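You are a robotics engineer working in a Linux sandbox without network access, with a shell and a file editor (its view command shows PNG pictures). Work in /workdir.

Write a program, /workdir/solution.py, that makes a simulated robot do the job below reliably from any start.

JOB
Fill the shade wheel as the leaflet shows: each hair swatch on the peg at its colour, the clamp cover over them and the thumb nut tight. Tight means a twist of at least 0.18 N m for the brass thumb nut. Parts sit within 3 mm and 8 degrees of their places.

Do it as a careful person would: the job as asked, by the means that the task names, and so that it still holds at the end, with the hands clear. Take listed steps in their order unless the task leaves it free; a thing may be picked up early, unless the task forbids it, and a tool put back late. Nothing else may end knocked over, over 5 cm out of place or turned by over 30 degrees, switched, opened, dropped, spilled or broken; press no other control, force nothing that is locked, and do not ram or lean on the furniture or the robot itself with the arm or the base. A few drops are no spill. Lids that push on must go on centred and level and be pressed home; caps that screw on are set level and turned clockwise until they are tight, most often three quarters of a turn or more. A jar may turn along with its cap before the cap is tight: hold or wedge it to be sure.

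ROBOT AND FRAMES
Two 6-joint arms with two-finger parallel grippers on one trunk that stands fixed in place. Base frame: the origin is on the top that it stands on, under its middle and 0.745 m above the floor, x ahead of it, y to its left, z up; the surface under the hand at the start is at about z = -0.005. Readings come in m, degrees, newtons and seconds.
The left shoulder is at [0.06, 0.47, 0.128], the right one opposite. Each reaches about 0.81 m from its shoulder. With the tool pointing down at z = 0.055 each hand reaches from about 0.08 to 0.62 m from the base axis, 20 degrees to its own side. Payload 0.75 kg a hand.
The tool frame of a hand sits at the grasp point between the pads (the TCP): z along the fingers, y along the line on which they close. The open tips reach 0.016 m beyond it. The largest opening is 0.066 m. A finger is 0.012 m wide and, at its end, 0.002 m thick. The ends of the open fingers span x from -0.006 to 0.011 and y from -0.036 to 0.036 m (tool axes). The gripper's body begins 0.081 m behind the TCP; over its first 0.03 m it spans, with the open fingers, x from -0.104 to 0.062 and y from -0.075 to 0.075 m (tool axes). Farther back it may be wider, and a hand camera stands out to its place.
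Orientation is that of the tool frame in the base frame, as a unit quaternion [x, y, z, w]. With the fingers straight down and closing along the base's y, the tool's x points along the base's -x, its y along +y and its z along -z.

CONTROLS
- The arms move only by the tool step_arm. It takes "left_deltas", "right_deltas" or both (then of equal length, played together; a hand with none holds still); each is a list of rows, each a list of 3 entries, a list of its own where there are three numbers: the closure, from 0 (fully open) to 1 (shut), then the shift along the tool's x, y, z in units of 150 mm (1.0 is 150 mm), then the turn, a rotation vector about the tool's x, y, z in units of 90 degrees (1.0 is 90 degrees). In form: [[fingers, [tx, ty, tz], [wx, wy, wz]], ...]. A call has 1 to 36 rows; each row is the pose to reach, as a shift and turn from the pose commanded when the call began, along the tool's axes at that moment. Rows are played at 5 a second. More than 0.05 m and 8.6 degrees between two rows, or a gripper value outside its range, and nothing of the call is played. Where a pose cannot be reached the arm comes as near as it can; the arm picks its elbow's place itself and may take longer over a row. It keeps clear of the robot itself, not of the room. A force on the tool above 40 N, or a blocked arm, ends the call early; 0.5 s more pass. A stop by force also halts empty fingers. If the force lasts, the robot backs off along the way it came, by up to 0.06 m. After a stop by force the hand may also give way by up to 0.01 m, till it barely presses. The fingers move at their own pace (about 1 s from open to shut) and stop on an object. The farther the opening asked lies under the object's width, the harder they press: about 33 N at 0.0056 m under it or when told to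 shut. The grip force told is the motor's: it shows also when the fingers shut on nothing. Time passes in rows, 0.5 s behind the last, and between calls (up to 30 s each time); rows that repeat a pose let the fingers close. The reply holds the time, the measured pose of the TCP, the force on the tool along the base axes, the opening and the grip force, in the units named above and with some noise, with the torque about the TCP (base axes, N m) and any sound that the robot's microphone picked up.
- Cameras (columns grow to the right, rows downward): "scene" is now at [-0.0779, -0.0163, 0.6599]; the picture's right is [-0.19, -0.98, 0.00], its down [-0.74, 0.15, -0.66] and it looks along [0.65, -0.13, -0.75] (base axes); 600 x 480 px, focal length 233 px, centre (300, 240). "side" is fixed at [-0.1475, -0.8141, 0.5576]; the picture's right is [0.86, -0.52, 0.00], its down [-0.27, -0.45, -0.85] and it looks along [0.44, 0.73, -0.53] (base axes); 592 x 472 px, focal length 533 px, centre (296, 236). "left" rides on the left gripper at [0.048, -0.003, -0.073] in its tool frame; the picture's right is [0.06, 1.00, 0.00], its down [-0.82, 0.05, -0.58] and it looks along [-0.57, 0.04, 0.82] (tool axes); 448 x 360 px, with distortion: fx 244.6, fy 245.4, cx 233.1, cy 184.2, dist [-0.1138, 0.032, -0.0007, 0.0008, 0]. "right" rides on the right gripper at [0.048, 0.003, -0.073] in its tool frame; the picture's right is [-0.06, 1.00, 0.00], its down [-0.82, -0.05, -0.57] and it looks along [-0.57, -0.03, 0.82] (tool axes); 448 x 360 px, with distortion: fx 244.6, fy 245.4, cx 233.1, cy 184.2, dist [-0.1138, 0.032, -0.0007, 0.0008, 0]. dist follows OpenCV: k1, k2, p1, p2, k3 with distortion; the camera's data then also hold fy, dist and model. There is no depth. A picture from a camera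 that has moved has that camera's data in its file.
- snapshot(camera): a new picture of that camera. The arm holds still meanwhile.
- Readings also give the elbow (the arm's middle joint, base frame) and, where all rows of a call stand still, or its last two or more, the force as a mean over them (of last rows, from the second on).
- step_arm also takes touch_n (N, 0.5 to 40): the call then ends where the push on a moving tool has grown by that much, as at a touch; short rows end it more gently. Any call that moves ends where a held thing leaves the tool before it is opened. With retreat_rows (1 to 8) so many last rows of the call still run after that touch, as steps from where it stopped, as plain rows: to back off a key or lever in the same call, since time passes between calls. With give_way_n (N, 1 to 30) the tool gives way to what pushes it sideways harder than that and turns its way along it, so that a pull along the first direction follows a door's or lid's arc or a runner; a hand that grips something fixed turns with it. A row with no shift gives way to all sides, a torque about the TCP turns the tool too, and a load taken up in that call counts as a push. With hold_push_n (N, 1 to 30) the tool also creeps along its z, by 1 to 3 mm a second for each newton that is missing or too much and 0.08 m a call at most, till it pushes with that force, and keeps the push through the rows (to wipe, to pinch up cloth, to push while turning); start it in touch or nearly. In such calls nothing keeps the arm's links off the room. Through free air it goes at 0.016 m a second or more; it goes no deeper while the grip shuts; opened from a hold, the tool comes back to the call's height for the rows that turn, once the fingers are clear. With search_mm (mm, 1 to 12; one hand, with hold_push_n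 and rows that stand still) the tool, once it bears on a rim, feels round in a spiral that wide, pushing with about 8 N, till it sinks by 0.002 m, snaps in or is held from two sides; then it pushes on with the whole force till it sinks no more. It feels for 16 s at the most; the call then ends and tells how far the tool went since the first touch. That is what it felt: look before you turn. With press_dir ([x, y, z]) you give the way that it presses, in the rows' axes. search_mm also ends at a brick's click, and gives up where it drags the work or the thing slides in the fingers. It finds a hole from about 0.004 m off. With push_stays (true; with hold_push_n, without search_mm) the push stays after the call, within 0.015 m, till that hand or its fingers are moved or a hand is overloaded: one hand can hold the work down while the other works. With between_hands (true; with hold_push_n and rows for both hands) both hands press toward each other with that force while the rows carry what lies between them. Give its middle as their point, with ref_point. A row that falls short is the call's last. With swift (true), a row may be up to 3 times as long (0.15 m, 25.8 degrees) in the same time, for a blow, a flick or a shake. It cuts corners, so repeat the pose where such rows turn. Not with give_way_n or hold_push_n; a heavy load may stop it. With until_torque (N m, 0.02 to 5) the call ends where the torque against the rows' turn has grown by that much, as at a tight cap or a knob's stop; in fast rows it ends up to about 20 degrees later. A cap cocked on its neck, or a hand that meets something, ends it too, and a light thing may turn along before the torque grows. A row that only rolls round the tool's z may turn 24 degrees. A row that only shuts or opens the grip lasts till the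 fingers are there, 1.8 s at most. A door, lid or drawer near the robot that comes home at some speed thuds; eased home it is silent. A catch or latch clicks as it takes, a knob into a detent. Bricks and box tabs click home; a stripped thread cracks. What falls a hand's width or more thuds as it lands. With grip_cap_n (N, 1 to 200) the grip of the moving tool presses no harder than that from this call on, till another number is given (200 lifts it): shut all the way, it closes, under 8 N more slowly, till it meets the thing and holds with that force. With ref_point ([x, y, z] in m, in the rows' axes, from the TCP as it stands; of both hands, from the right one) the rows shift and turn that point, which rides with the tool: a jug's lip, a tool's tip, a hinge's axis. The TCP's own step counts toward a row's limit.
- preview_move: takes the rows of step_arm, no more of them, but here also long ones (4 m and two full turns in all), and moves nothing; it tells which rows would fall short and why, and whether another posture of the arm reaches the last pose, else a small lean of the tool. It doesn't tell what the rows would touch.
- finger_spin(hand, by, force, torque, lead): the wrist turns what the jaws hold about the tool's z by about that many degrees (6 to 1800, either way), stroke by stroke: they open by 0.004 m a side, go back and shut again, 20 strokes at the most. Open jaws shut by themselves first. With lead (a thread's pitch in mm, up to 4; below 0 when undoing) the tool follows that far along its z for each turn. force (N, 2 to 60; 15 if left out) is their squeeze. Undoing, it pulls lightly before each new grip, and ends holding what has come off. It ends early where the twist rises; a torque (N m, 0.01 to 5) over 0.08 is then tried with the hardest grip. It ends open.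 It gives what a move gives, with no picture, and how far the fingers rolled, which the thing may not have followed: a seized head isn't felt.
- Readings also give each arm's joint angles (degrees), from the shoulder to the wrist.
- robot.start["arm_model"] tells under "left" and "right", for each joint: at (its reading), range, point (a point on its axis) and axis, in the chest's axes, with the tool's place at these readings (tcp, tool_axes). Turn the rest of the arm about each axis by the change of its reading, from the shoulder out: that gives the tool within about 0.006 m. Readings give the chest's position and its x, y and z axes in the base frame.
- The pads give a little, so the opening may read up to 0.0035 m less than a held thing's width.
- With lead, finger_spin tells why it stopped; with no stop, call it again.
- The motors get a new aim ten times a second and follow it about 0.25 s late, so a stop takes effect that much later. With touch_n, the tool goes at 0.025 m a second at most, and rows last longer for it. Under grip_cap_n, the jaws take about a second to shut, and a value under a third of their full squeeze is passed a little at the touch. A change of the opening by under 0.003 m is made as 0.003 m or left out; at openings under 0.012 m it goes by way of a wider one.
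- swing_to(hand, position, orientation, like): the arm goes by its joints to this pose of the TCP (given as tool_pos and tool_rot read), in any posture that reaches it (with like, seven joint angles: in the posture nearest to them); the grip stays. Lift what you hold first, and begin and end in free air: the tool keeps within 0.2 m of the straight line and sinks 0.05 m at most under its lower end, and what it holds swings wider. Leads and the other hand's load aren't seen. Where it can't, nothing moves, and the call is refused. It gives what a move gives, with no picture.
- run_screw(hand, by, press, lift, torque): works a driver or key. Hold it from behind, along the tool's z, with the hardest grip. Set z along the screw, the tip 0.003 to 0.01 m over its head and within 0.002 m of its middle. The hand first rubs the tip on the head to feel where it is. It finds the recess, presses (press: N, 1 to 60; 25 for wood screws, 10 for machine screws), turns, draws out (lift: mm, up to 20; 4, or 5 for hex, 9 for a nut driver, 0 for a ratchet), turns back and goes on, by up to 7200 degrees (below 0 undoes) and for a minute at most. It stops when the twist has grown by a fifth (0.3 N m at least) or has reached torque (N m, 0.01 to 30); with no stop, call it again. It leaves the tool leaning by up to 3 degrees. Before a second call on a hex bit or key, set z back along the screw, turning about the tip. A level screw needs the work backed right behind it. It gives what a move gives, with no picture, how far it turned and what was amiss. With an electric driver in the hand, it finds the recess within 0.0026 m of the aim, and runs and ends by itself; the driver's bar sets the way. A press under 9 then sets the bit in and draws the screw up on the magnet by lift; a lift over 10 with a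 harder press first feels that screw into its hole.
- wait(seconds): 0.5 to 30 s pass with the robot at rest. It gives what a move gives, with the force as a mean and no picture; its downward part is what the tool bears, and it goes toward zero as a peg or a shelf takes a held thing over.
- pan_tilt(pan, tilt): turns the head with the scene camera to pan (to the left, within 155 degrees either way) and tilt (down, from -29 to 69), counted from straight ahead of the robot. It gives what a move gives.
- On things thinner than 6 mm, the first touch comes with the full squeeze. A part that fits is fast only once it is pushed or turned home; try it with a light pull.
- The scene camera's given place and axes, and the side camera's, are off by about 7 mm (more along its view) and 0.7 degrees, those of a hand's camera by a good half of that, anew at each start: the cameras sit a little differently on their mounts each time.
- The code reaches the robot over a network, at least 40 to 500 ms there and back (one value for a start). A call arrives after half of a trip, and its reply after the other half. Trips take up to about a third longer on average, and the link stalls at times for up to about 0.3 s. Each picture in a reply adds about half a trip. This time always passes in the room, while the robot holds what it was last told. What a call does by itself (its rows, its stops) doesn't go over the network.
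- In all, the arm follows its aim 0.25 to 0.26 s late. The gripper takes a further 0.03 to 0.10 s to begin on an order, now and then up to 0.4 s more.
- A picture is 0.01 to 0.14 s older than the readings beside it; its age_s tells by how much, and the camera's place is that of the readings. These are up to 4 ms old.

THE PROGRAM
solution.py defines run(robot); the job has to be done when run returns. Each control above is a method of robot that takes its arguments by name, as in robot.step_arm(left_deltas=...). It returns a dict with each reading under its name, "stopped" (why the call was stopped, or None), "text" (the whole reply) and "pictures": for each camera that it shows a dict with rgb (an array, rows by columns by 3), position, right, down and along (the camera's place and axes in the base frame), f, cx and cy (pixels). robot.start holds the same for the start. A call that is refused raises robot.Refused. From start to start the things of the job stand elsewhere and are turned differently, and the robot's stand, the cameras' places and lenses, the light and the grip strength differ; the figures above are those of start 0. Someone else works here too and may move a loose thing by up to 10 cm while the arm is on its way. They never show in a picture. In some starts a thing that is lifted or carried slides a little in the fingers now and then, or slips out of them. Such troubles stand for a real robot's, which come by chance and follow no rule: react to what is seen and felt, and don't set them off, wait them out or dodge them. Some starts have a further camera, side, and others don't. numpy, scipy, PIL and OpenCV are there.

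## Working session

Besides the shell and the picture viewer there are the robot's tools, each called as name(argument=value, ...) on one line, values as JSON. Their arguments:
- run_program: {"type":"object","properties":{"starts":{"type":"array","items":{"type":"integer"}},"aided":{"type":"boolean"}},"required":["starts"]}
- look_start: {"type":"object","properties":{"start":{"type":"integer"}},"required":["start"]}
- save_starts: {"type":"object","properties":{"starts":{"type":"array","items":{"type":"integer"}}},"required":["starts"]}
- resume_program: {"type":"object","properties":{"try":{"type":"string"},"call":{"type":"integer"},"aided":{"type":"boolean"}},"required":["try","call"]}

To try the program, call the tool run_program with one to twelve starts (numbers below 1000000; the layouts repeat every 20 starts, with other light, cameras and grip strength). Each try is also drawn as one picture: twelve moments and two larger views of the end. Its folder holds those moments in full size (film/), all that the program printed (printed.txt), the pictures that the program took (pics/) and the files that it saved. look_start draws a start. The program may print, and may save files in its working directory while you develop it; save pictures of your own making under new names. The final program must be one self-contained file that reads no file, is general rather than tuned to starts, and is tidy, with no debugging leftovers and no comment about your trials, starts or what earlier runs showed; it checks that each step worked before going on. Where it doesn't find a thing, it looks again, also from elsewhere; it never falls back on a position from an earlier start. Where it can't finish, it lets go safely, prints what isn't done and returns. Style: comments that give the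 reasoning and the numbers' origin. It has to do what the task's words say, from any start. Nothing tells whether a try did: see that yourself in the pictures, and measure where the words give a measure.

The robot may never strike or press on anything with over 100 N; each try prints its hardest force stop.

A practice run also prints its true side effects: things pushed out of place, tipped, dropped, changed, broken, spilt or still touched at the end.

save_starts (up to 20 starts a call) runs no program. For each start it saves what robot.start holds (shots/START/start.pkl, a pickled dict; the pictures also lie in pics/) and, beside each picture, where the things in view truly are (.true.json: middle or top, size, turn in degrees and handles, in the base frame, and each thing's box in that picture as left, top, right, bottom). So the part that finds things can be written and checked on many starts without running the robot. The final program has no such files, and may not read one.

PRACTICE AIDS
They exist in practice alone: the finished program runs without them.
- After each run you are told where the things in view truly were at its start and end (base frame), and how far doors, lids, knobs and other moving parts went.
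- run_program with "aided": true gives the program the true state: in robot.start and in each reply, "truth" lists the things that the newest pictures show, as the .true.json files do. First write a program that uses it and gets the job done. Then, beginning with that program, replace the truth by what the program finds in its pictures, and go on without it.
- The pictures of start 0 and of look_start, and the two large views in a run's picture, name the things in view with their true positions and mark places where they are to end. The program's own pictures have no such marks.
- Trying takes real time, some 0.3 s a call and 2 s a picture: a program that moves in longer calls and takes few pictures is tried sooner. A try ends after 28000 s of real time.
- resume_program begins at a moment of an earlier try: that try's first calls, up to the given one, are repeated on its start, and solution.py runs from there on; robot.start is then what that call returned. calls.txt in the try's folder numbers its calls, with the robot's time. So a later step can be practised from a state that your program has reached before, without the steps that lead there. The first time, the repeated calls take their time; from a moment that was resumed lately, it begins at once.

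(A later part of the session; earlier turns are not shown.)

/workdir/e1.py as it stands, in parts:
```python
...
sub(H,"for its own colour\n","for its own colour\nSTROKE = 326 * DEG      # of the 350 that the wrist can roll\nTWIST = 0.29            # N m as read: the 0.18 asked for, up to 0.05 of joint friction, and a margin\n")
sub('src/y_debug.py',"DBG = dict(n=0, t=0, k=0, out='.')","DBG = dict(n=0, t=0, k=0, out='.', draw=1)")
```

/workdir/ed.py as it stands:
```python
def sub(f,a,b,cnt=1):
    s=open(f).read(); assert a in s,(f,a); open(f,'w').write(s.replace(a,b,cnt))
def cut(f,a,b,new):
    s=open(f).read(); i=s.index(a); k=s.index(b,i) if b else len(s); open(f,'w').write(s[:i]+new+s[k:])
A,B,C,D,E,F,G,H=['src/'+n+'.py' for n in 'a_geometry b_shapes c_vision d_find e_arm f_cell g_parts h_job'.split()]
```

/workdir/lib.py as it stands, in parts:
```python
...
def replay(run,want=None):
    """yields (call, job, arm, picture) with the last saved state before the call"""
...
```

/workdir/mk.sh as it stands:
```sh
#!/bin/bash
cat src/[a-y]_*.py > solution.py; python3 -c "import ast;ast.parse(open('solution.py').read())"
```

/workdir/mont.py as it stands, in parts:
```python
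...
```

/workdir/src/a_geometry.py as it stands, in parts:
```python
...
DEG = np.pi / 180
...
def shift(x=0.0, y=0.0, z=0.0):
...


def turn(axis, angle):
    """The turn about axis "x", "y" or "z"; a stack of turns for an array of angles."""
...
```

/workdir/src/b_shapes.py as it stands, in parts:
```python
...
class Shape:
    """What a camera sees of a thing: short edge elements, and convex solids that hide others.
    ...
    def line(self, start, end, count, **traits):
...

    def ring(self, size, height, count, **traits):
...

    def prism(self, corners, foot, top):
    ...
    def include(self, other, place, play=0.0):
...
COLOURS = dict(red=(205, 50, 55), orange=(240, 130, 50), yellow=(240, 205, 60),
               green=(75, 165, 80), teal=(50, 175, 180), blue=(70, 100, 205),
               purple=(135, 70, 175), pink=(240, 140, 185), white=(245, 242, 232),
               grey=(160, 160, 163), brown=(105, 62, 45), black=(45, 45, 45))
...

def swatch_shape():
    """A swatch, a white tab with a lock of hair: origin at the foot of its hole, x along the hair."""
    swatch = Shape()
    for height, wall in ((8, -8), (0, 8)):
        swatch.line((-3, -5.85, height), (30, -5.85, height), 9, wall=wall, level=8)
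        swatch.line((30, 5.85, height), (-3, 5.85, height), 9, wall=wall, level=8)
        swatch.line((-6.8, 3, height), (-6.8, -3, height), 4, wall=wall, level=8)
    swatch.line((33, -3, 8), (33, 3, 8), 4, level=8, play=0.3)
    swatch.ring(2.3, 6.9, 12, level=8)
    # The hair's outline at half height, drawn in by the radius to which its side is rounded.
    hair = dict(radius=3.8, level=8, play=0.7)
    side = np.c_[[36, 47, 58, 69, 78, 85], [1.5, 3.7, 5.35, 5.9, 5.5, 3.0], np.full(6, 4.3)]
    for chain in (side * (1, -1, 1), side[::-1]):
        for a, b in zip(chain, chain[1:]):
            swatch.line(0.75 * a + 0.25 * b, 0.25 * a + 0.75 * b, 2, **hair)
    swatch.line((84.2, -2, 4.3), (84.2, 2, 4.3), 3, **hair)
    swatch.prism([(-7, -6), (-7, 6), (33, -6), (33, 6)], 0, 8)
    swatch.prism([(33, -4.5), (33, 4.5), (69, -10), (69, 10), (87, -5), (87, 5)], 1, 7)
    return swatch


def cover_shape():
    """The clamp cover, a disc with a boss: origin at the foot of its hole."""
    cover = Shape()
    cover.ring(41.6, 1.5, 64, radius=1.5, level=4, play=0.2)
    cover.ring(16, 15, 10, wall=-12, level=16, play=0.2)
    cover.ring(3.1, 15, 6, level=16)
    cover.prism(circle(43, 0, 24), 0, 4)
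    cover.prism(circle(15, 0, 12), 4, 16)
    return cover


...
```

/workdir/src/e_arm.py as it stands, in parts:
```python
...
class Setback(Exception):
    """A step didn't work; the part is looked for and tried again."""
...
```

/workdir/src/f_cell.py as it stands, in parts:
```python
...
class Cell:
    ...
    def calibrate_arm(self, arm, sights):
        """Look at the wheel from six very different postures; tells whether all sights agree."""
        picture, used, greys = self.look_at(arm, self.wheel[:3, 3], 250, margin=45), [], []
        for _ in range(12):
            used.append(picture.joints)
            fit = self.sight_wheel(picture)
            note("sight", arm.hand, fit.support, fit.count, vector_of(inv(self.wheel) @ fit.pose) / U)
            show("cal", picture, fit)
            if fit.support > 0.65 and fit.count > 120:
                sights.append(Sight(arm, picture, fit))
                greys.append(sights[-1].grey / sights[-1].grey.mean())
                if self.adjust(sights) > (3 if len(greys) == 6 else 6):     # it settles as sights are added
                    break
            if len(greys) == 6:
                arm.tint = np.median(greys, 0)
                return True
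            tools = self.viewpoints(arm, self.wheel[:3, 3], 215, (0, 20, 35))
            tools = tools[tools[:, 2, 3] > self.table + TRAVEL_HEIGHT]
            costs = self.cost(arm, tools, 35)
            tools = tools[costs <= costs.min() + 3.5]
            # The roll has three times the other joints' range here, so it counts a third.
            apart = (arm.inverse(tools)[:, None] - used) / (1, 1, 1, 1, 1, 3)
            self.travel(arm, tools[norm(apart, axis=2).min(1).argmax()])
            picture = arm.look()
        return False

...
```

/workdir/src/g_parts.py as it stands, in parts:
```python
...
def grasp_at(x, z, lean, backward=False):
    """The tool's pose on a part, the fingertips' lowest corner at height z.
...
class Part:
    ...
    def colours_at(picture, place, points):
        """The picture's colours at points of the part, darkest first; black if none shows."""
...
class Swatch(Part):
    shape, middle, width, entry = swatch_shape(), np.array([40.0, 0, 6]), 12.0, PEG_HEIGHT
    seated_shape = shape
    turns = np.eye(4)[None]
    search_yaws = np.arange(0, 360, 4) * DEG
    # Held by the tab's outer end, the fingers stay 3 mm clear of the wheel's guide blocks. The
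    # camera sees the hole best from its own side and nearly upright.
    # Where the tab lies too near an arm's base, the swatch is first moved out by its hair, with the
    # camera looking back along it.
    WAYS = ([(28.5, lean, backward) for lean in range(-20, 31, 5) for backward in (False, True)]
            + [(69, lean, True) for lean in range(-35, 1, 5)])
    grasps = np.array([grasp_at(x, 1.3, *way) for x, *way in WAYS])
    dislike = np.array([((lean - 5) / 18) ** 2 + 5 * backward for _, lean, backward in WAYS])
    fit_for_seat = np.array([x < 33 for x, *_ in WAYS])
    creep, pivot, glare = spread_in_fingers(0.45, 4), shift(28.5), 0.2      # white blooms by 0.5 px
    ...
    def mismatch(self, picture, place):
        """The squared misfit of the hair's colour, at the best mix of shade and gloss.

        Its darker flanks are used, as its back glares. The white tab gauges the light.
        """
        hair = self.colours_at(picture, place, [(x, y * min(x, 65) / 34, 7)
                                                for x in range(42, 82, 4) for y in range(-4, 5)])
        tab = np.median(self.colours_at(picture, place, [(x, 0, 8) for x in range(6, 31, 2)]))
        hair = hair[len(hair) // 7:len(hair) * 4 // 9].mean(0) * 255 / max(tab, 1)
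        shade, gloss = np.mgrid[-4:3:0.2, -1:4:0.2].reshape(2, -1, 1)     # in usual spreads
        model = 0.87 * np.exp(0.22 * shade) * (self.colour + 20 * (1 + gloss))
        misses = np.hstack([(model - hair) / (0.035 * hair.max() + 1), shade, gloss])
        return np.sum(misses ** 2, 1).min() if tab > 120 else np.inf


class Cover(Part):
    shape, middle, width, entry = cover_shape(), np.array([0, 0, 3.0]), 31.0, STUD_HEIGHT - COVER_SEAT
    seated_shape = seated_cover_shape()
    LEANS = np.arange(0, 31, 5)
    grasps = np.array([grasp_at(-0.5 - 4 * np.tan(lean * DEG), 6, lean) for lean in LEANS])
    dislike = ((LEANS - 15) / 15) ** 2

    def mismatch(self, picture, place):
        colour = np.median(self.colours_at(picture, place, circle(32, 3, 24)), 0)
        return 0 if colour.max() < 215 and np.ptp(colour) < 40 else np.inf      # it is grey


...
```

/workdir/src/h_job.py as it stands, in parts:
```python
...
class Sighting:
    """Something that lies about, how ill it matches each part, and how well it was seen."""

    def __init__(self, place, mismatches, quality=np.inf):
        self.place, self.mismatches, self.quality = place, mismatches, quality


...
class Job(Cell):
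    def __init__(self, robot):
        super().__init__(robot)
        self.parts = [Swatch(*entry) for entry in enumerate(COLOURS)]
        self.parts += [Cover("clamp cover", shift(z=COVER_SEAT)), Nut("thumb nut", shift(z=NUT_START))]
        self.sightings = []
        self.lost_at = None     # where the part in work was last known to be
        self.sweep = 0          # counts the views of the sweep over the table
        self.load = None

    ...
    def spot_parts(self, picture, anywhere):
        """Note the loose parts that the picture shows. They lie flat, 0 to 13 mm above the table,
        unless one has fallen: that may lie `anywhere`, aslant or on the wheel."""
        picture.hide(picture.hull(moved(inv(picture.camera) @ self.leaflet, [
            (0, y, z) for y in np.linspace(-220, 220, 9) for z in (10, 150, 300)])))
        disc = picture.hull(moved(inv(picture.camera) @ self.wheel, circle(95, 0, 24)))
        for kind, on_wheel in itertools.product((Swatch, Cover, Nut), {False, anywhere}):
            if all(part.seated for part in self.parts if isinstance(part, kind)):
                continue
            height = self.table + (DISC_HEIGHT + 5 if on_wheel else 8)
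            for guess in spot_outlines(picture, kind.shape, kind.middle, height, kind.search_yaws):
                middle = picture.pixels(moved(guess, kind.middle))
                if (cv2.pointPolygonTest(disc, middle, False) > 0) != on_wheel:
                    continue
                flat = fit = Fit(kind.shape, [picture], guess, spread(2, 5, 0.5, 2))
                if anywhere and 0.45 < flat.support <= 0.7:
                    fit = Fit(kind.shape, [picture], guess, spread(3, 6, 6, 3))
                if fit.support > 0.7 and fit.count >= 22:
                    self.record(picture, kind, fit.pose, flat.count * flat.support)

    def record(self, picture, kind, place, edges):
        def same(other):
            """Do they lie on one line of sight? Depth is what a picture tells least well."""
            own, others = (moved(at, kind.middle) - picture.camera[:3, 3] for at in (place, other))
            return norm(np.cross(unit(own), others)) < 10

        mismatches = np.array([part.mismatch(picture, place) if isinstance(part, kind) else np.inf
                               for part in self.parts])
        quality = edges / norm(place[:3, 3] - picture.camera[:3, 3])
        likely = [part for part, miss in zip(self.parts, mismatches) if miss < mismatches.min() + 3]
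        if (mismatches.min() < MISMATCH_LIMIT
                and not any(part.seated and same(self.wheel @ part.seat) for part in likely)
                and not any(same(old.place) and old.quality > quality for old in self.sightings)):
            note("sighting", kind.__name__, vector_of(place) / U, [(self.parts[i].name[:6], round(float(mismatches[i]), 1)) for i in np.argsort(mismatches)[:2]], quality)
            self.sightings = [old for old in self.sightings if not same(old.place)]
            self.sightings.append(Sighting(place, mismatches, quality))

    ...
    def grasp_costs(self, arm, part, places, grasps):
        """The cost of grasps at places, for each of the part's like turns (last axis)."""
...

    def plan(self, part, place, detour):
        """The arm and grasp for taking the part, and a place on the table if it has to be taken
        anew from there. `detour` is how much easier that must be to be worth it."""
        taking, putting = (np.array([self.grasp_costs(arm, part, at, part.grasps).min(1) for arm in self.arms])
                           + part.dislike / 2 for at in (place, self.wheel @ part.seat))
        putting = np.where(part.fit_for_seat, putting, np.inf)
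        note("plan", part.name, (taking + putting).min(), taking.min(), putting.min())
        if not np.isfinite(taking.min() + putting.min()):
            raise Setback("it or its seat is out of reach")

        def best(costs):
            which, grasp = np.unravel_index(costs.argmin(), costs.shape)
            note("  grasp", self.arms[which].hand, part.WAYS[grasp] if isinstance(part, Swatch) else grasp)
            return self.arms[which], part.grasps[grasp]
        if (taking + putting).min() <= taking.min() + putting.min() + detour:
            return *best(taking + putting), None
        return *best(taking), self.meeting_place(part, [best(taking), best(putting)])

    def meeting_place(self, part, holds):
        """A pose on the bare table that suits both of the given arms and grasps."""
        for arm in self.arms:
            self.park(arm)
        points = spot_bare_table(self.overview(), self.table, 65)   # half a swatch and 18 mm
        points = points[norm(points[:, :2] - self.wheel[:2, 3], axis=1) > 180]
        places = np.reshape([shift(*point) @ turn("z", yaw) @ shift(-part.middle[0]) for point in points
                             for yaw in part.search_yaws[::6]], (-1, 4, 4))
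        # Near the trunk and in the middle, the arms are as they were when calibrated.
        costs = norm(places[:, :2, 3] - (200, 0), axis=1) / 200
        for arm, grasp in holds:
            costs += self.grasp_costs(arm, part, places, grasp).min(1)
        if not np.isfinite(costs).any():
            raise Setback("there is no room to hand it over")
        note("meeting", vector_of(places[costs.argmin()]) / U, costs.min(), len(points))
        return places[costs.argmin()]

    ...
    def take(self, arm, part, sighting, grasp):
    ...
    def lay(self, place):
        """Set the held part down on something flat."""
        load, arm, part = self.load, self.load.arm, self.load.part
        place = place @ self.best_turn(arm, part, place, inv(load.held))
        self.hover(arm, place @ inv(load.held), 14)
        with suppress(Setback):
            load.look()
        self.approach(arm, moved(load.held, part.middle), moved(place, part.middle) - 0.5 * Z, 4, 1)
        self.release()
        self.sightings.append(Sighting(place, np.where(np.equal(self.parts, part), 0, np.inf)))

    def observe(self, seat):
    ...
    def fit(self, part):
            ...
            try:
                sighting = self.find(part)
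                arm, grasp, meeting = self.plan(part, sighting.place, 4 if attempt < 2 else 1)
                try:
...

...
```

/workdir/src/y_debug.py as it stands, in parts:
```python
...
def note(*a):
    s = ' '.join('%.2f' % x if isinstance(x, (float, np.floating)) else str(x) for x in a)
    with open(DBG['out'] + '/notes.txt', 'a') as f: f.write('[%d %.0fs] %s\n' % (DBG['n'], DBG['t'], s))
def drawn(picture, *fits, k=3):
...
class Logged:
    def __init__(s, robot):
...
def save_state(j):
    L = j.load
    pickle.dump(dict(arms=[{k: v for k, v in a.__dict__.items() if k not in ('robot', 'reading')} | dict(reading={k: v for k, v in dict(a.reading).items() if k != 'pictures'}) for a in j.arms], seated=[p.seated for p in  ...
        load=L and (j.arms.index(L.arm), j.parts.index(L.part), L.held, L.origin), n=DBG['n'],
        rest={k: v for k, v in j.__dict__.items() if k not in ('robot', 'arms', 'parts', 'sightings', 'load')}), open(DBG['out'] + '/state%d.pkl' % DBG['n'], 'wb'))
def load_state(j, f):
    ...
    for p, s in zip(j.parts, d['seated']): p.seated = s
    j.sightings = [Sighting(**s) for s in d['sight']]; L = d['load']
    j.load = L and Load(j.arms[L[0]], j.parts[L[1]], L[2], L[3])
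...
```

```bash
cd /workdir && python3 - <<'E'
from ed import *
cut(B,"def swatch_shape","def cover_shape",'''def tab_shape(half, top):
    """A swatch's white tab, so wide to either side and so high."""
    tab = Shape()
    for height, wall in ((top, -top), (0, top)):
        tab.line((-3, -half, height), (30, -half, height), 9, wall=wall, level=8)
        tab.line((30, half, height), (-3, half, height), 9, wall=wall, level=8)
        tab.line((-6.8, 3, height), (-6.8, -3, height), 4, wall=wall, level=8)
    tab.line((33, -3, top), (33, 3, top), 4, level=8, play=0.3)
    return tab


# The lock of hair is flat with rounded sides. Its outline, drawn in by their radius:
HAIR = np.array([(36, 1.5, 0), (47, 3.7, 0), (58, 5.35, 0), (69, 5.9, 0), (78, 5.5, 0), (85, 3, 0)])
HAIR_TRAITS = dict(radius=3.8, level=8, play=0.7)


def add_hair(swatch, left_side):
    for chain in (left_side * (1, -1, 1), left_side[::-1]):
        for a, b in zip(chain, chain[1:]):
            swatch.line(0.75 * a + 0.25 * b, 0.25 * a + 0.75 * b, 2, **HAIR_TRAITS)


def swatch_shape():
    """A swatch: origin at the foot of its hole, x along the hair."""
    swatch = tab_shape(5.85, 8)
    swatch.ring(2.3, 6.9, 12, level=8)
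    add_hair(swatch, HAIR + 4.3 * Z)
    swatch.line((84.2, -2, 4.3), (84.2, 2, 4.3), 3, **HAIR_TRAITS)
    swatch.prism([(-7, -6), (-7, 6), (33, -6), (33, 6)], 0, 8)
    swatch.prism([(33, -4.5), (33, 4.5), (69, -10), (69, 10), (87, -5), (87, 5)], 1, 7)
    return swatch


def edgewise_shape():
    """A swatch that stands on its long edge; the hair, being wider, tips it up by 3 degrees."""
    swatch, standing = tab_shape(3.9, 11.7), Shape()
    add_hair(swatch, HAIR[:, (0, 2, 1)] + 5.85 * Z)
    standing.include(swatch, turn("y", -3 * DEG))
    return standing


''')
sub(G,"    search_yaws = np.arange(0, 360, 4) * DEG\n","    search_yaws = np.arange(0, 360, 4) * DEG\n    hair_points = [(x, y * min(x, 65) / 34, 7) for x in range(42, 82, 4) for y in range(-4, 5)]\n")
cut(G,"        hair = self.colours_at(picture, place, [","        tab = np.median","        hair = self.colours_at(picture, place, self.hair_points)\n")
sub(G,"class Cover(Part):",'''class Edgewise(Swatch):
    """A swatch that has fallen and come to stand on its long edge."""
    shape, width = edgewise_shape(), 8.0
    hair_points = [(x, y, 13) for x in range(42, 82, 4) for y in range(-2, 3)]
    grasps = np.array([grasp_at(28.5, 5, lean) for lean in range(-20, 31, 5)])
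    dislike = np.linspace(-1.4, 1.4, len(grasps)) ** 2
    # It falls over from 14 degrees on. Set down at twice that, it needs room for the lower finger.
    TOPPLING = shift(z=5) @ turn("x", 28 * DEG)


class Cover(Part):''')
sub(F,"            tools = tools[costs <= costs.min() + 3.5]\n","""            if not np.isfinite(costs).any():
                break
            tools = tools[costs < costs.min() + 3.5]
""")
sub(H,'''    def __init__(self, place, mismatches, quality=np.inf):
        self.place, self.mismatches, self.quality = place, mismatches, quality
''','''    def __init__(self, kind, place, mismatches, quality=np.inf):
        self.kind, self.place, self.mismatches, self.quality = kind, place, mismatches, quality
''')
sub(H,"Sighting(place, mismatches, quality)","Sighting(kind, place, mismatches, quality)")
sub(H,'''        self.sightings.append(Sighting(place, np.where(np.equal(self.parts, part), 0, np.inf)))
''','''        if part in self.parts:
            mismatches = np.where(np.equal(self.parts, part), 0, np.inf)
            self.sightings.append(Sighting(type(part), place, mismatches))

    def topple(self, swatch, sighting):
        """Take a swatch that stands on edge and set it down aslant, so that it falls flat."""
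        arm, grasp = self.best_hold(swatch, self.hold_costs(swatch, sighting.place))
        place = self.meeting_place(swatch, [(arm, swatch.TOPPLING @ grasp)])
        self.take(arm, swatch, sighting, grasp)
        self.lay(place @ swatch.TOPPLING)
''')
sub(H,"        self.sightings = []\n","        self.standing = [Edgewise(*entry) for entry in enumerate(COLOURS)] + self.parts[12:]\n        self.sightings = []\n")
sub(H,'''        for kind, on_wheel in itertools.product((Swatch, Cover, Nut), {False, anywhere}):
            if all(part.seated for part in self.parts if isinstance(part, kind)):
''','''        kinds = [Swatch, Cover, Nut] + [Edgewise] * anywhere
        for kind, on_wheel in itertools.product(kinds, {False, anywhere}):
            if all(part.seated for part in self.parts if issubclass(kind, type(part))):
''')
sub(H,"that may lie `anywhere`, aslant or on the wheel.","that may lie `anywhere`, aslant, on edge or on the wheel.")
sub(H,'''                               for part in self.parts])
        quality''','''                               for part in (self.standing if kind is Edgewise else self.parts)])
        quality''')
cut(H,"    def plan(self","    def meeting_place",'''    def hold_costs(self, part, place):
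        """The cost of holding the part at a place, for each arm and grasp."""
        costs = [self.grasp_costs(arm, part, place, part.grasps).min(1) for arm in self.arms]
        return costs + part.dislike / 2

    def best_hold(self, part, costs):
        if not np.isfinite(costs).any():
            raise Setback("it or its seat is out of reach")
        which, grasp = np.unravel_index(costs.argmin(), costs.shape)
        note("  grasp", self.arms[which].hand, part.WAYS[grasp] if type(part) is Swatch else grasp)
        return self.arms[which], part.grasps[grasp]

    def plan(self, part, place, detour):
        """The arm and grasp for taking the part, and a place on the table if it has to be taken
        anew from there. `detour` is how much easier that must be to be worth it."""
        taking = self.hold_costs(part, place)
        putting = np.where(part.fit_for_seat, self.hold_costs(part, self.wheel @ part.seat), np.inf)
        note("plan", part.name, (taking + putting).min(), taking.min(), putting.min())
        if (taking + putting).min() <= taking.min() + putting.min() + detour:
            return *self.best_hold(part, taking + putting), None
        holds = [self.best_hold(part, costs) for costs in (taking, putting)]
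        return *holds[0], self.meeting_place(part, holds)

''')
sub(H,'''                arm, grasp, meeting = self.plan(''','''                if sighting.kind is Edgewise:
                    self.topple(self.standing[self.parts.index(part)], sighting)
                    continue
                arm, grasp, meeting = self.plan(''')
sub('src/y_debug.py',"'parts', 'sightings'","'parts', 'standing', 'sightings'")
sub('src/y_debug.py',"sight=[s.__dict__ for","sight=[s.__dict__ | dict(kind=None) for")
sub('src/y_debug.py',"Sighting(**s)","Sighting(**s | dict(kind=None))")
E
./mk.sh; cat > ew.py <<'E'
from lib import *
import sys
run=sys.argv[1];N=open(run+'/notes.txt').read()
import re
skip=set(int(x) for x in re.findall(r'\[(\d+) \d+s\] (?:held|wheel|sight )',N))
for i,j,a,p in replay(run,set(range(int(sys.argv[2]),int(sys.argv[3])))-skip):
    if p.camera[2,3]<200: continue
    j.sightings=[];t=time.time();j.spot_parts(p,True)
    print(i,'%.1fs'%(time.time()-t),[(s.kind.__name__[0],j.parts[s.mismatches.argmin()].name[:4],round(s.mismatches.min()),round(100*s.quality)) for s in j.sightings])
E
python3 ew.py runs/027_start37 224 300
```

```text
234 2.1s [('S', 'purp', 0, 14), ('S', 'grey', 1, 12), ('E', 'gree', 1, 8), ('E', 'whit', 3, 7), ('E', 'whit', 4, 6)]
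236 1.4s [('N', 'thum', 0, 6), ('E', 'whit', 6, 8), ('E', 'whit', 6, 5), ('E', 'whit', 5, 4)]
238 1.9s [('S', 'grey', 1, 5), ('E', 'gree', 1, 5), ('E', 'whit', 3, 8), ('E', 'whit', 13, 7), ('E', 'whit', 3, 8), ('E', 'whit', 5, 4)]
240 1.2s [('N', 'thum', 0, 9), ('E', 'whit', 1, 8), ('E', 'whit', 1, 7)]
245 1.6s [('C', 'clam', 0, 21), ('E', 'whit', 2, 4)]
248 2.1s [('S', 'purp', 0, 13), ('S', 'grey', 0, 13), ('S', 'whit', 0, 11), ('E', 'whit', 3, 8)]
251 2.0s [('S', 'blac', 2, 19), ('S', 'blue', 1, 15), ('S', 'teal', 2, 14), ('S', 'brow', 1, 14), ('S', 'pink', 4, 16), ('C', 'clam', 0, 20), ('E', 'whit', 2, 7), ('E', 'whit', 2, 9), ('E', 'whit', 5, 6), ('E', 'brow', 20, 9), ('E', 'whit', 1, 7), ('E', 'whit', 1, 7)]
254 1.9s [('S', 'whit', 0, 14), ('S', 'grey', 0, 9), ('S', 'purp', 0, 19), ('N', 'thum', 0, 11), ('E', 'whit', 8, 7), ('E', 'whit', 8, 7), ('E', 'whit', 7, 7)]
257 2.0s [('S', 'blue', 1, 17), ('S', 'blac', 2, 17), ('S', 'brow', 1, 13), ('S', 'pink', 2, 12), ('C', 'clam', 0, 18), ('E', 'whit', 4, 8), ('E', 'whit', 4, 6), ('E', 'whit', 3, 5), ('E', 'whit', 4, 5)]
260 1.5s [('S', 'purp', 2, 6), ('S', 'grey', 0, 5), ('E', 'gree', 1, 5), ('E', 'whit', 4, 7), ('E', 'whit', 2, 5)]
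263 1.6s [('C', 'clam', 0, 18), ('E', 'whit', 5, 7), ('E', 'brow', 19, 6), ('E', 'whit', 5, 6)]
266 1.3s [('N', 'thum', 0, 7)]
269 1.3s [('C', 'clam', 0, 19), ('E', 'brow', 23, 6)]
272 2.1s [('S', 'purp', 0, 16), ('S', 'whit', 0, 18), ('S', 'grey', 1, 14), ('N', 'thum', 0, 10), ('E', 'whit', 3, 6), ('E', 'whit', 2, 6), ('E', 'gree', 2, 5), ('E', 'whit', 6, 4), ('E', 'whit', 2, 8), ('E', 'whit', 2, 6), ('E', 'whit', 1, 8), ('E', 'whit', 2, 8)]
280 1.8s [('S', 'purp', 0, 15), ('S', 'grey', 0, 9), ('E', 'gree', 0, 9), ('E', 'whit', 5, 7)]
282 1.5s [('S', 'purp', 2, 3), ('S', 'gree', 11, 6), ('E', 'whit', 7, 6), ('E', 'whit', 5, 7)]
290 1.8s [('S', 'purp', 1, 15), ('S', 'grey', 0, 8), ('E', 'gree', 0, 8), ('E', 'whit', 3, 6), ('E', 'whit', 4, 5)]
292 1.4s [('S', 'purp', 2, 3), ('S', 'gree', 14, 5), ('E', 'whit', 7, 6), ('E', 'whit', 5, 7), ('E', 'whit', 7, 6)]
```

```bash
cd /workdir && wc -l src/*.py && cat src/a_geometry.py src/b_shapes.py src/c_vision.py
```

```text
   83 src/a_geometry.py
  178 src/b_shapes.py
  160 src/c_vision.py
   96 src/d_find.py
  229 src/e_arm.py
  227 src/f_cell.py
  131 src/g_parts.py
  521 src/h_job.py
   46 src/y_debug.py
 1671 total
"""Fill the shade wheel: twelve swatches on their pegs, the clamp cover, the thumb nut.

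The arms are soft and their readings are centimetres off, while a hole forgives less than 2 mm.
So everything rests on the hand cameras:

1. Each arm calibrates its joint offsets and its camera mount on the wheel's printed stripes.
2. A part is located by fitting its outline to the edges in the pictures: where it lies, in the
   fingers and on the wheel.
3. It is lowered in small corrected steps, let go, and looked at again; if it isn't seated it is
   taken up anew. A part that one arm can't both take and place is handed over on the table.

Lengths are in mm and angles in radians; a pose is a 4 x 4 matrix.
"""
import itertools
from contextlib import suppress

import cv2
import numpy as np
from numpy.linalg import inv, norm
from scipy.optimize import least_squares, linear_sum_assignment
from scipy.spatial.transform import Rotation
from scipy.special import ndtr

# ---------------------------------------------------------------------------------- geometry

DEG = np.pi / 180
X, Y, Z = np.eye(3)


def pose(vector):
    """The pose for a shift followed by a rotation vector (six numbers)."""
    matrix = np.eye(4)
    matrix[:3, :3] = cv2.Rodrigues(np.array(vector[3:], float))[0]
    matrix[:3, 3] = vector[:3]
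    return matrix


def vector_of(matrix):
    return np.r_[matrix[:3, 3], Rotation.from_matrix(matrix[:3, :3]).as_rotvec()]


def shift(x=0.0, y=0.0, z=0.0):
    matrix = np.eye(4)
    matrix[:3, 3] = x, y, z
    return matrix


def turn(axis, angle):
    """The turn about axis "x", "y" or "z"; a stack of turns for an array of angles."""
    i, j = {"x": (1, 2), "y": (2, 0), "z": (0, 1)}[axis]
    matrix = np.zeros(np.shape(angle) + (4, 4)) + np.eye(4)
    matrix[..., i, i] = matrix[..., j, j] = np.cos(angle)
    matrix[..., j, i] = np.sin(angle)
    matrix[..., i, j] = -np.sin(angle)
    return matrix


def moved(matrix, points):
    return np.asarray(points, float) @ matrix[:3, :3].T + matrix[:3, 3]


def unit(vectors):
    return vectors / (norm(vectors, axis=-1, keepdims=True) + 1e-12)


def heading(matrix):
    return np.arctan2(matrix[..., 1, 0], matrix[..., 0, 0])


def levelled(matrix):
    return shift(*matrix[:3, 3]) @ turn("z", heading(matrix))


def spread(along, up, tilt, yaw):
    """How far a pose may be off, in mm and degrees."""
    return np.array([along, along, up, tilt * DEG, tilt * DEG, yaw * DEG])


def spread_in_fingers(slide, tip):
    """The same for a held part: the fingers fix it sideways, but it may slide and tip between them."""
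    return np.array([slide, 0.7, slide, DEG, tip * DEG, DEG])


# ------------------------------------------------------------------------------ the things' shapes
# Sizes were triangulated from close pictures of the hand cameras.

class Shape:
    """What a camera sees of a thing: short edge elements, and convex solids that hide others.

    An element has a point, a tangent (anticlockwise round the thing, seen from above) and:
    wall    how far above (+) or below (-) it the other edge of an upright face runs
    radius  how far a rounded side stands out from the point
    ink     the width of a dark line printed along it
    level   the top of the solid it belongs to; only higher solids can hide it
    play    how far from there it may truly lie
    """
    TRAITS = dict(wall=0.0, radius=0.0, ink=0.0, level=0.0, play=0.1)

    def __init__(self):
        self.elements = np.zeros((0, 6 + len(self.TRAITS)))
        self.solids = []

    def add(self, points, tangents, **traits):
        values = [np.broadcast_to(traits.get(name, usual), len(points))
                  for name, usual in self.TRAITS.items()]
        tangents = np.broadcast_to(unit(tangents), np.shape(points))
        self.elements = np.vstack([self.elements, np.column_stack([points, tangents, *values])])

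    def line(self, start, end, count, **traits):
        self.add(np.linspace(start, end, count), np.subtract(end, start), **traits)

    def ring(self, size, height, count, **traits):
        points = circle(size, height, count)
        self.add(points, np.cross(Z, points), **traits)

    def prism(self, corners, foot, top):
        self.solids.append(np.array([[x, y, z] for x, y, *_ in corners for z in (foot, top)]))

    def include(self, other, place, play=0.0):
        elements = other.elements.copy()
        elements[:, :3] = moved(place, elements[:, :3])
        elements[:, 3:6] = elements[:, 3:6] @ place[:3, :3].T
        elements[:, -2:] += place[2, 3], play
        self.elements = np.vstack([self.elements, elements])
        self.solids += [moved(place, solid) for solid in other.solids]


def circle(radius, height, count):
    angles = (np.arange(count) + 0.5) * 2 * np.pi / count
    return np.c_[radius * np.cos(angles), radius * np.sin(angles), np.full(count, height)]


DISC_HEIGHT = 43.0      # of the wheel's face above the table
STUD_HEIGHT = 35.0      # above the wheel's face, like the pegs'
PEG_HEIGHT = 7.0
PEG_CIRCLE = 36.0
COVER_SEAT = 8.0        # on the swatches' tabs
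NUT_START = 30.0        # where the loose nut rests on the thread
NUT_SEAT = 24.0         # on the cover's boss, screwed down
PITCH = 1.0             # of the M6 stud
SLOTS = turn("z", -30 * DEG * np.arange(12))    # clockwise from red, in the leaflet's order
# The colours of the stripes and of the hair, as the cameras show them in neutral light.
COLOURS = dict(red=(205, 50, 55), orange=(240, 130, 50), yellow=(240, 205, 60),
               green=(75, 165, 80), teal=(50, 175, 180), blue=(70, 100, 205),
               purple=(135, 70, 175), pink=(240, 140, 185), white=(245, 242, 232),
               grey=(160, 160, 163), brown=(105, 62, 45), black=(45, 45, 45))
WOOD = (230, 195, 150)


def wheel_shape():
    """The empty wheel: origin in the middle of its face, x along the red stripe.

    Each sector has a stripe with a printed outline, and a guide block beside it.
    """
    sector, block, wheel = Shape(), Shape(), Shape()
    for side in (1, -1):
        sector.line((60, 5.4 * side, 0), (85, 5.4 * side, 0), 4, ink=0.5)
        sector.line((48, 7.7 * side, 4.7), (53, 7.7 * side, 4.7), 2, level=4.7, play=0.3)
        wheel.add(np.outer([8, 12, 16, 24, 28, 32], Z), side * Z,
                  radius=2.5, level=STUD_HEIGHT, play=0.2)
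    for end in (48.3, 88.5):
        sector.line((end, -2.7, 0), (end, 2.7, 0), 3, ink=0.5)
    block.line((46, 2, 4.7), (46, -2, 4.7), 2, wall=-4.7, level=4.7, play=0.2)
    block.line((56, -4, 4.7), (56, 4, 4.7), 3, wall=-4.7, level=4.7, play=0.2)
    block.prism([(46, -5), (46, 5), (56, -7.5), (56, 7.5)], 0, 4.7)
    sector.include(block, turn("z", 15 * DEG))
    for slot in SLOTS:
        wheel.include(sector, slot)
    wheel.ring(91, -1, 60, wall=-5, radius=1, play=0.5)
    wheel.prism(circle(3, 0, 6), 0, STUD_HEIGHT)
    return wheel


def tab_shape(half, top):
    """A swatch's white tab, so wide to either side and so high."""
    tab = Shape()
    for height, wall in ((top, -top), (0, top)):
        tab.line((-3, -half, height), (30, -half, height), 9, wall=wall, level=8)
        tab.line((30, half, height), (-3, half, height), 9, wall=wall, level=8)
        tab.line((-6.8, 3, height), (-6.8, -3, height), 4, wall=wall, level=8)
    tab.line((33, -3, top), (33, 3, top), 4, level=8, play=0.3)
    return tab


# The lock of hair is flat with rounded sides. Its outline, drawn in by their radius:
HAIR = np.array([(36, 1.5, 0), (47, 3.7, 0), (58, 5.35, 0), (69, 5.9, 0), (78, 5.5, 0), (85, 3, 0)])
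HAIR_TRAITS = dict(radius=3.8, level=8, play=0.7)


def add_hair(swatch, left_side):
    for chain in (left_side * (1, -1, 1), left_side[::-1]):
        for a, b in zip(chain, chain[1:]):
            swatch.line(0.75 * a + 0.25 * b, 0.25 * a + 0.75 * b, 2, **HAIR_TRAITS)


def swatch_shape():
    """A swatch: origin at the foot of its hole, x along the hair."""
    swatch = tab_shape(5.85, 8)
    swatch.ring(2.3, 6.9, 12, level=8)
    add_hair(swatch, HAIR + 4.3 * Z)
    swatch.line((84.2, -2, 4.3), (84.2, 2, 4.3), 3, **HAIR_TRAITS)
    swatch.prism([(-7, -6), (-7, 6), (33, -6), (33, 6)], 0, 8)
    swatch.prism([(33, -4.5), (33, 4.5), (69, -10), (69, 10), (87, -5), (87, 5)], 1, 7)
    return swatch


def edgewise_shape():
    """A swatch that stands on its long edge; the hair, being wider, tips it up by 3 degrees."""
    swatch, standing = tab_shape(3.9, 11.7), Shape()
    add_hair(swatch, HAIR[:, (0, 2, 1)] + 5.85 * Z)
    standing.include(swatch, turn("y", -3 * DEG))
    return standing


def cover_shape():
    """The clamp cover, a disc with a boss: origin at the foot of its hole."""
    cover = Shape()
    cover.ring(41.6, 1.5, 64, radius=1.5, level=4, play=0.2)
    cover.ring(16, 15, 10, wall=-12, level=16, play=0.2)
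    cover.ring(3.1, 15, 6, level=16)
    cover.prism(circle(43, 0, 24), 0, 4)
    cover.prism(circle(15, 0, 12), 4, 16)
    return cover


def seated_cover_shape():
    """On the wheel, the cover's dark rim stands out only where it crosses the white tabs."""
    cover, points = Shape(), circle(41.4, 1.5, 120)
    points = points[np.isin(np.arange(120) % 10, (0, 1, 8, 9))]
    cover.add(points, np.cross(Z, points), radius=1.5, play=0.2)
    return cover


def nut_shape():
    """The thumb nut: origin at the foot of its hole."""
    nut = Shape()
    nut.ring(14.7, 16, 24, level=16, play=5)    # knurled: good for finding it, not for measuring
    nut.ring(3.15, 16, 16, level=16)
    nut.prism(circle(16, 0, 12), 0, 16)
    return nut


# A finger's outline as its camera sees it, in the tool frame with the gripper shut: from the
# knuckle to the tip, along the tip's edge, and back up the inner side.
FINGER = np.array([(30.4, 20.0, -47.9), (17.1, 20.5, -25.9), (8.9, 1.2, 16.1), (8.9, -0.25, 16.1),
                   (-0.9, -0.3, 15.9), (-27.4, 7.2, -56.2)])


def finger_outlines(opening):
    return [(FINGER + opening / 2 * Y) * (1, side, 1) for side in (1, -1)]


def fingers_shape(opening):
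    fingers = Shape()
    for corners in finger_outlines(opening):
        for first, begin, end, count in ((1, 0.3, 0.93, 8), (3, 0.25, 0.8, 4), (4, 0.08, 0.7, 10)):
            side = corners[first + 1] - corners[first]
            fingers.line(corners[first] + begin * side, corners[first] + end * side, count)
    return fingers


# ------------------------------------------------------------------------------------ seeing

class Picture:
    """One picture with its lens. `camera` is the camera's pose; `hidden` marks covered pixels."""

    def __init__(self, data):
        self.rgb = data["rgb"].astype(np.float32)
        self.camera = shift(*1000 * np.asarray(data["position"]))
        axes = np.transpose([data["right"], data["down"], data["along"]])
        self.camera[:3, :3] = Rotation.from_matrix(axes).as_matrix()
        self.focal = np.array([data["f"], data.get("fy", data["f"])])
        self.centre = np.array([data["cx"], data["cy"]]) - 0.5      # counted from pixel middles
        self.lens = np.asarray(data.get("dist", np.zeros(5)))
        self.hidden = np.zeros(self.rgb.shape[:2], np.uint8)
        self.joints = self.tint = None      # given by the arm that carries the camera

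    def project(self, points):
        """Pixels of points given in the camera's frame."""
        depth = np.maximum(points[..., 2], 1.0)
        x, y = points[..., 0] / depth, points[..., 1] / depth
        k1, k2, p1, p2, _ = self.lens
        r2 = np.minimum(x * x + y * y, 3.0)     # the polynomial holds only near the picture
        gain = 1 + r2 * (k1 + r2 * k2) + 2 * np.clip(p1 * y + p2 * x, -0.1, 0.1)
        return np.stack([x * gain + p2 * r2, y * gain + p1 * r2], -1) * self.focal + self.centre

    def pixels(self, points):
        """Pixels of points given in the base frame."""
        return self.project(moved(inv(self.camera), points))

    def shows(self, pixels):
        inside = np.all((pixels > 3) & (pixels < np.array(self.hidden.shape[::-1]) - 4), axis=-1)
        return inside & (sample(self.hidden, pixels) == 0)

    def hide(self, polygon):
        """Mark a polygon, and the 4 px beside it that an edge search would run into."""
        polygon = np.clip(polygon, -5000, 5000).round().astype(np.int32)
        cv2.fillPoly(self.hidden, [polygon], 255)
        cv2.polylines(self.hidden, [polygon], True, 255, 8)

    def hull(self, points):
        return cv2.convexHull(np.clip(self.project(points), -5000, 5000).round().astype(np.int32))


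def sample(image, pixels):
    """The image's values at an array of pixels, interpolated."""
    flat = pixels.reshape(-1, 2).astype(np.float32)
    rows = np.pad(flat, ((0, 512 - len(flat) % 512), (0, 0))).reshape(-1, 512, 2)
    values = cv2.remap(image, rows, None, cv2.INTER_LINEAR, borderMode=cv2.BORDER_REPLICATE)
    values = values.reshape((-1,) + image.shape[2:])[:len(flat)]
    return values.reshape(pixels.shape[:-1] + image.shape[2:])


def visible_edges(picture, shape, view):
    """The elements that show when the shape has the pose `view` in the camera's frame.

    Gives their pixels, their normals in the picture, how many pixels each moves along its normal
    for a change of the pose, and their ink and play in pixels.
    """
    points, tangents = shape.elements[:, :3], shape.elements[:, 3:6]
    wall, radius, ink, level, play = shape.elements[:, 6:].T
    outward = unit(np.cross(points - inv(view)[:3, 3], tangents))
    points = points + radius[:, None] * outward
    pixels, ahead, aside = picture.project(
        moved(view, [points, points + 0.1 * tangents, points + 0.1 * outward]))
    normals = unit((ahead - pixels)[:, ::-1] * (-1, 1))
    scale = np.sum((aside - pixels) * normals, 1) / 0.1
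    tops = np.zeros(picture.hidden.shape, np.float32)
    for solid in sorted(shape.solids, key=lambda corners: corners[:, 2].max()):
        cv2.fillConvexPoly(tops, picture.hull(moved(view, solid)), float(solid[:, 2].max()))
    covered = sample(cv2.dilate(tops, np.ones((5, 5))), pixels) > level + 2
    # A wall's foot shows only from its own side, and two edges under 3 px apart blur into one.
    other = scale * wall * outward[:, 2]
    distinct = np.where(wall > 0, other < -3, (other < 0.7) | (other > 3))
    keep = picture.shows(pixels) & distinct & ~covered
    slopes = scale[:, None] * np.c_[outward, np.cross(points, outward)]
    ink = ink * scale * norm(outward[:, :2], axis=1)
    return pixels[keep], normals[keep], slopes[keep], ink[keep], (play * scale)[keep]


def edge_profiles(picture, pixels, normals, ink, reach):
    """How much the picture looks like an edge (0 to 1) at each half pixel along the normals."""
    steps = np.arange(-2 * reach - 6, 2 * reach + 7) / 2
    track = pixels[:, None] + normals[:, None] * steps[:, None]
    along = (normals[:, ::-1] * (-1, 1))[:, None]
    colours = sample(picture.rgb, np.array([track - along, track, track + along])).mean(0)
    # Model of a 6 px window: two flat colours, blurred by 0.75 px, with ink (grey 45) between.
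    windows = np.lib.stride_tricks.sliding_window_view(colours - 45.0, 13, axis=1)
    x = np.arange(-6, 7) / 2
    sides = np.stack([ndtr((sign * x - ink[:, None] / 2) / 0.75) for sign in (1, -1)], 2)
    flat = np.sum(windows.sum(3) ** 2, 2) / 13
    explained = np.sum((windows @ np.linalg.qr(sides)[0][:, None]) ** 2, (2, 3)) - flat
    # The added 1500 halves the score of a step of 12 grey levels, which is about the wood's grain.
    return np.maximum(explained, 0) / (np.sum(windows ** 2, (2, 3)) - flat + 1500)


class Fit:
    """The pose near `guess` at which a shape's edges lie on those of the pictures.

    `spread` is how far the guess may be off, along and about its own axes; `in_hand` fits in the
    tool's frame, given the camera's mount. `support` is the share of the visible elements that
    found an edge, `count` their number, and `information` the inverse covariance of the pose.
    """

    def __init__(self, shape, pictures, guess, spread, mount=None):
        self.shape, self.pose, self.spread = shape, guess, np.asarray(spread, float)
        self.views = [(picture, inv(picture.camera if mount is None else mount))
                      for picture in pictures]
        self.support, self.count, self.information = 0.0, 0, np.zeros((6, 6))
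        slopes = self.measure(1)[0]
        if len(slopes) < 12:
            return
        reach = 2.5 * np.percentile(norm(slopes * self.spread, axis=1), 90)
        self.search(int(np.clip(reach, 4, 40)))
        for reach in (4, 2, 2):
            self.refine(guess, reach)

    def measure(self, reach):
        found = []
        for picture, to_camera in self.views:
            pixels, normals, slopes, ink, play = visible_edges(
                picture, self.shape, to_camera @ self.pose)
            found.append((slopes, edge_profiles(picture, pixels, normals, ink, reach), play))
        return [np.concatenate(column) for column in zip(*found)]

    def search(self, reach):
        """Try random poses, ever closer round the best, on ever sharper profiles."""
        slopes, profiles, _ = self.measure(reach)
        random, best = np.random.default_rng(0), np.zeros((1, 6))
        for width in (1.0, 0.5, 0.3, 0.15, 0.08):
            tries = best[random.integers(len(best), size=1000)]
            tries = np.vstack([best, tries + width * random.normal(size=(1000, 6))])
            slack = 1 + 2 * int(width * reach / 4 + 1)
            blurred = cv2.blur(cv2.dilate(profiles ** 3, np.ones((1, slack))), (slack, 1))
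            columns = np.rint(2 * (tries * self.spread) @ slopes.T).astype(int) + 2 * reach
            scores = blurred[np.arange(len(slopes)), np.clip(columns, 0, 4 * reach)].mean(1)
            best = tries[np.argsort(0.004 * np.sum(tries ** 2, 1) - scores)[:12]]
        self.pose = self.pose @ pose(best[0] * self.spread)

    def refine(self, guess, reach):
        """Least squares on the nearest edges, with little weight for those that don't agree."""
        slopes, profiles, play = self.measure(reach)
        steps = np.arange(-2 * reach, 2 * reach + 1) / 2
        column = np.argmax((profiles * (1 - 0.3 * (steps / reach) ** 2))[:, 1:-1], 1) + 1
        before, peak, after = (profiles[np.arange(len(column)), column + i] for i in (-1, 0, 1))
        between = 0.5 * (before - after) / np.minimum(before - 2 * peak + after, -1e-9)
        offsets = steps[column] + np.clip(between, -1, 1) / 2
        real = (peak > 0.35) & (abs(between) < 1.5)
        noise = np.hypot(0.4, play)     # px; generous, as neighbouring elements err together
        prior, drift, step = np.diag(self.spread ** -2), vector_of(inv(guess) @ self.pose), np.zeros(6)
        for _ in range(8):
            misses = (offsets - slopes @ step) / noise
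            weights = real / noise ** 2 / (1 + (misses / (0.7 * reach)) ** 2) ** 2
            self.information = (slopes.T * weights) @ slopes
            step = np.linalg.solve(self.information + prior,
                                   (slopes.T * weights) @ offsets - prior @ drift)
        self.pose = self.pose @ pose(step)
        self.count = int(np.sum(real & (abs(misses) < 1.6)))
        self.support = self.count / max(len(real), 12)
```

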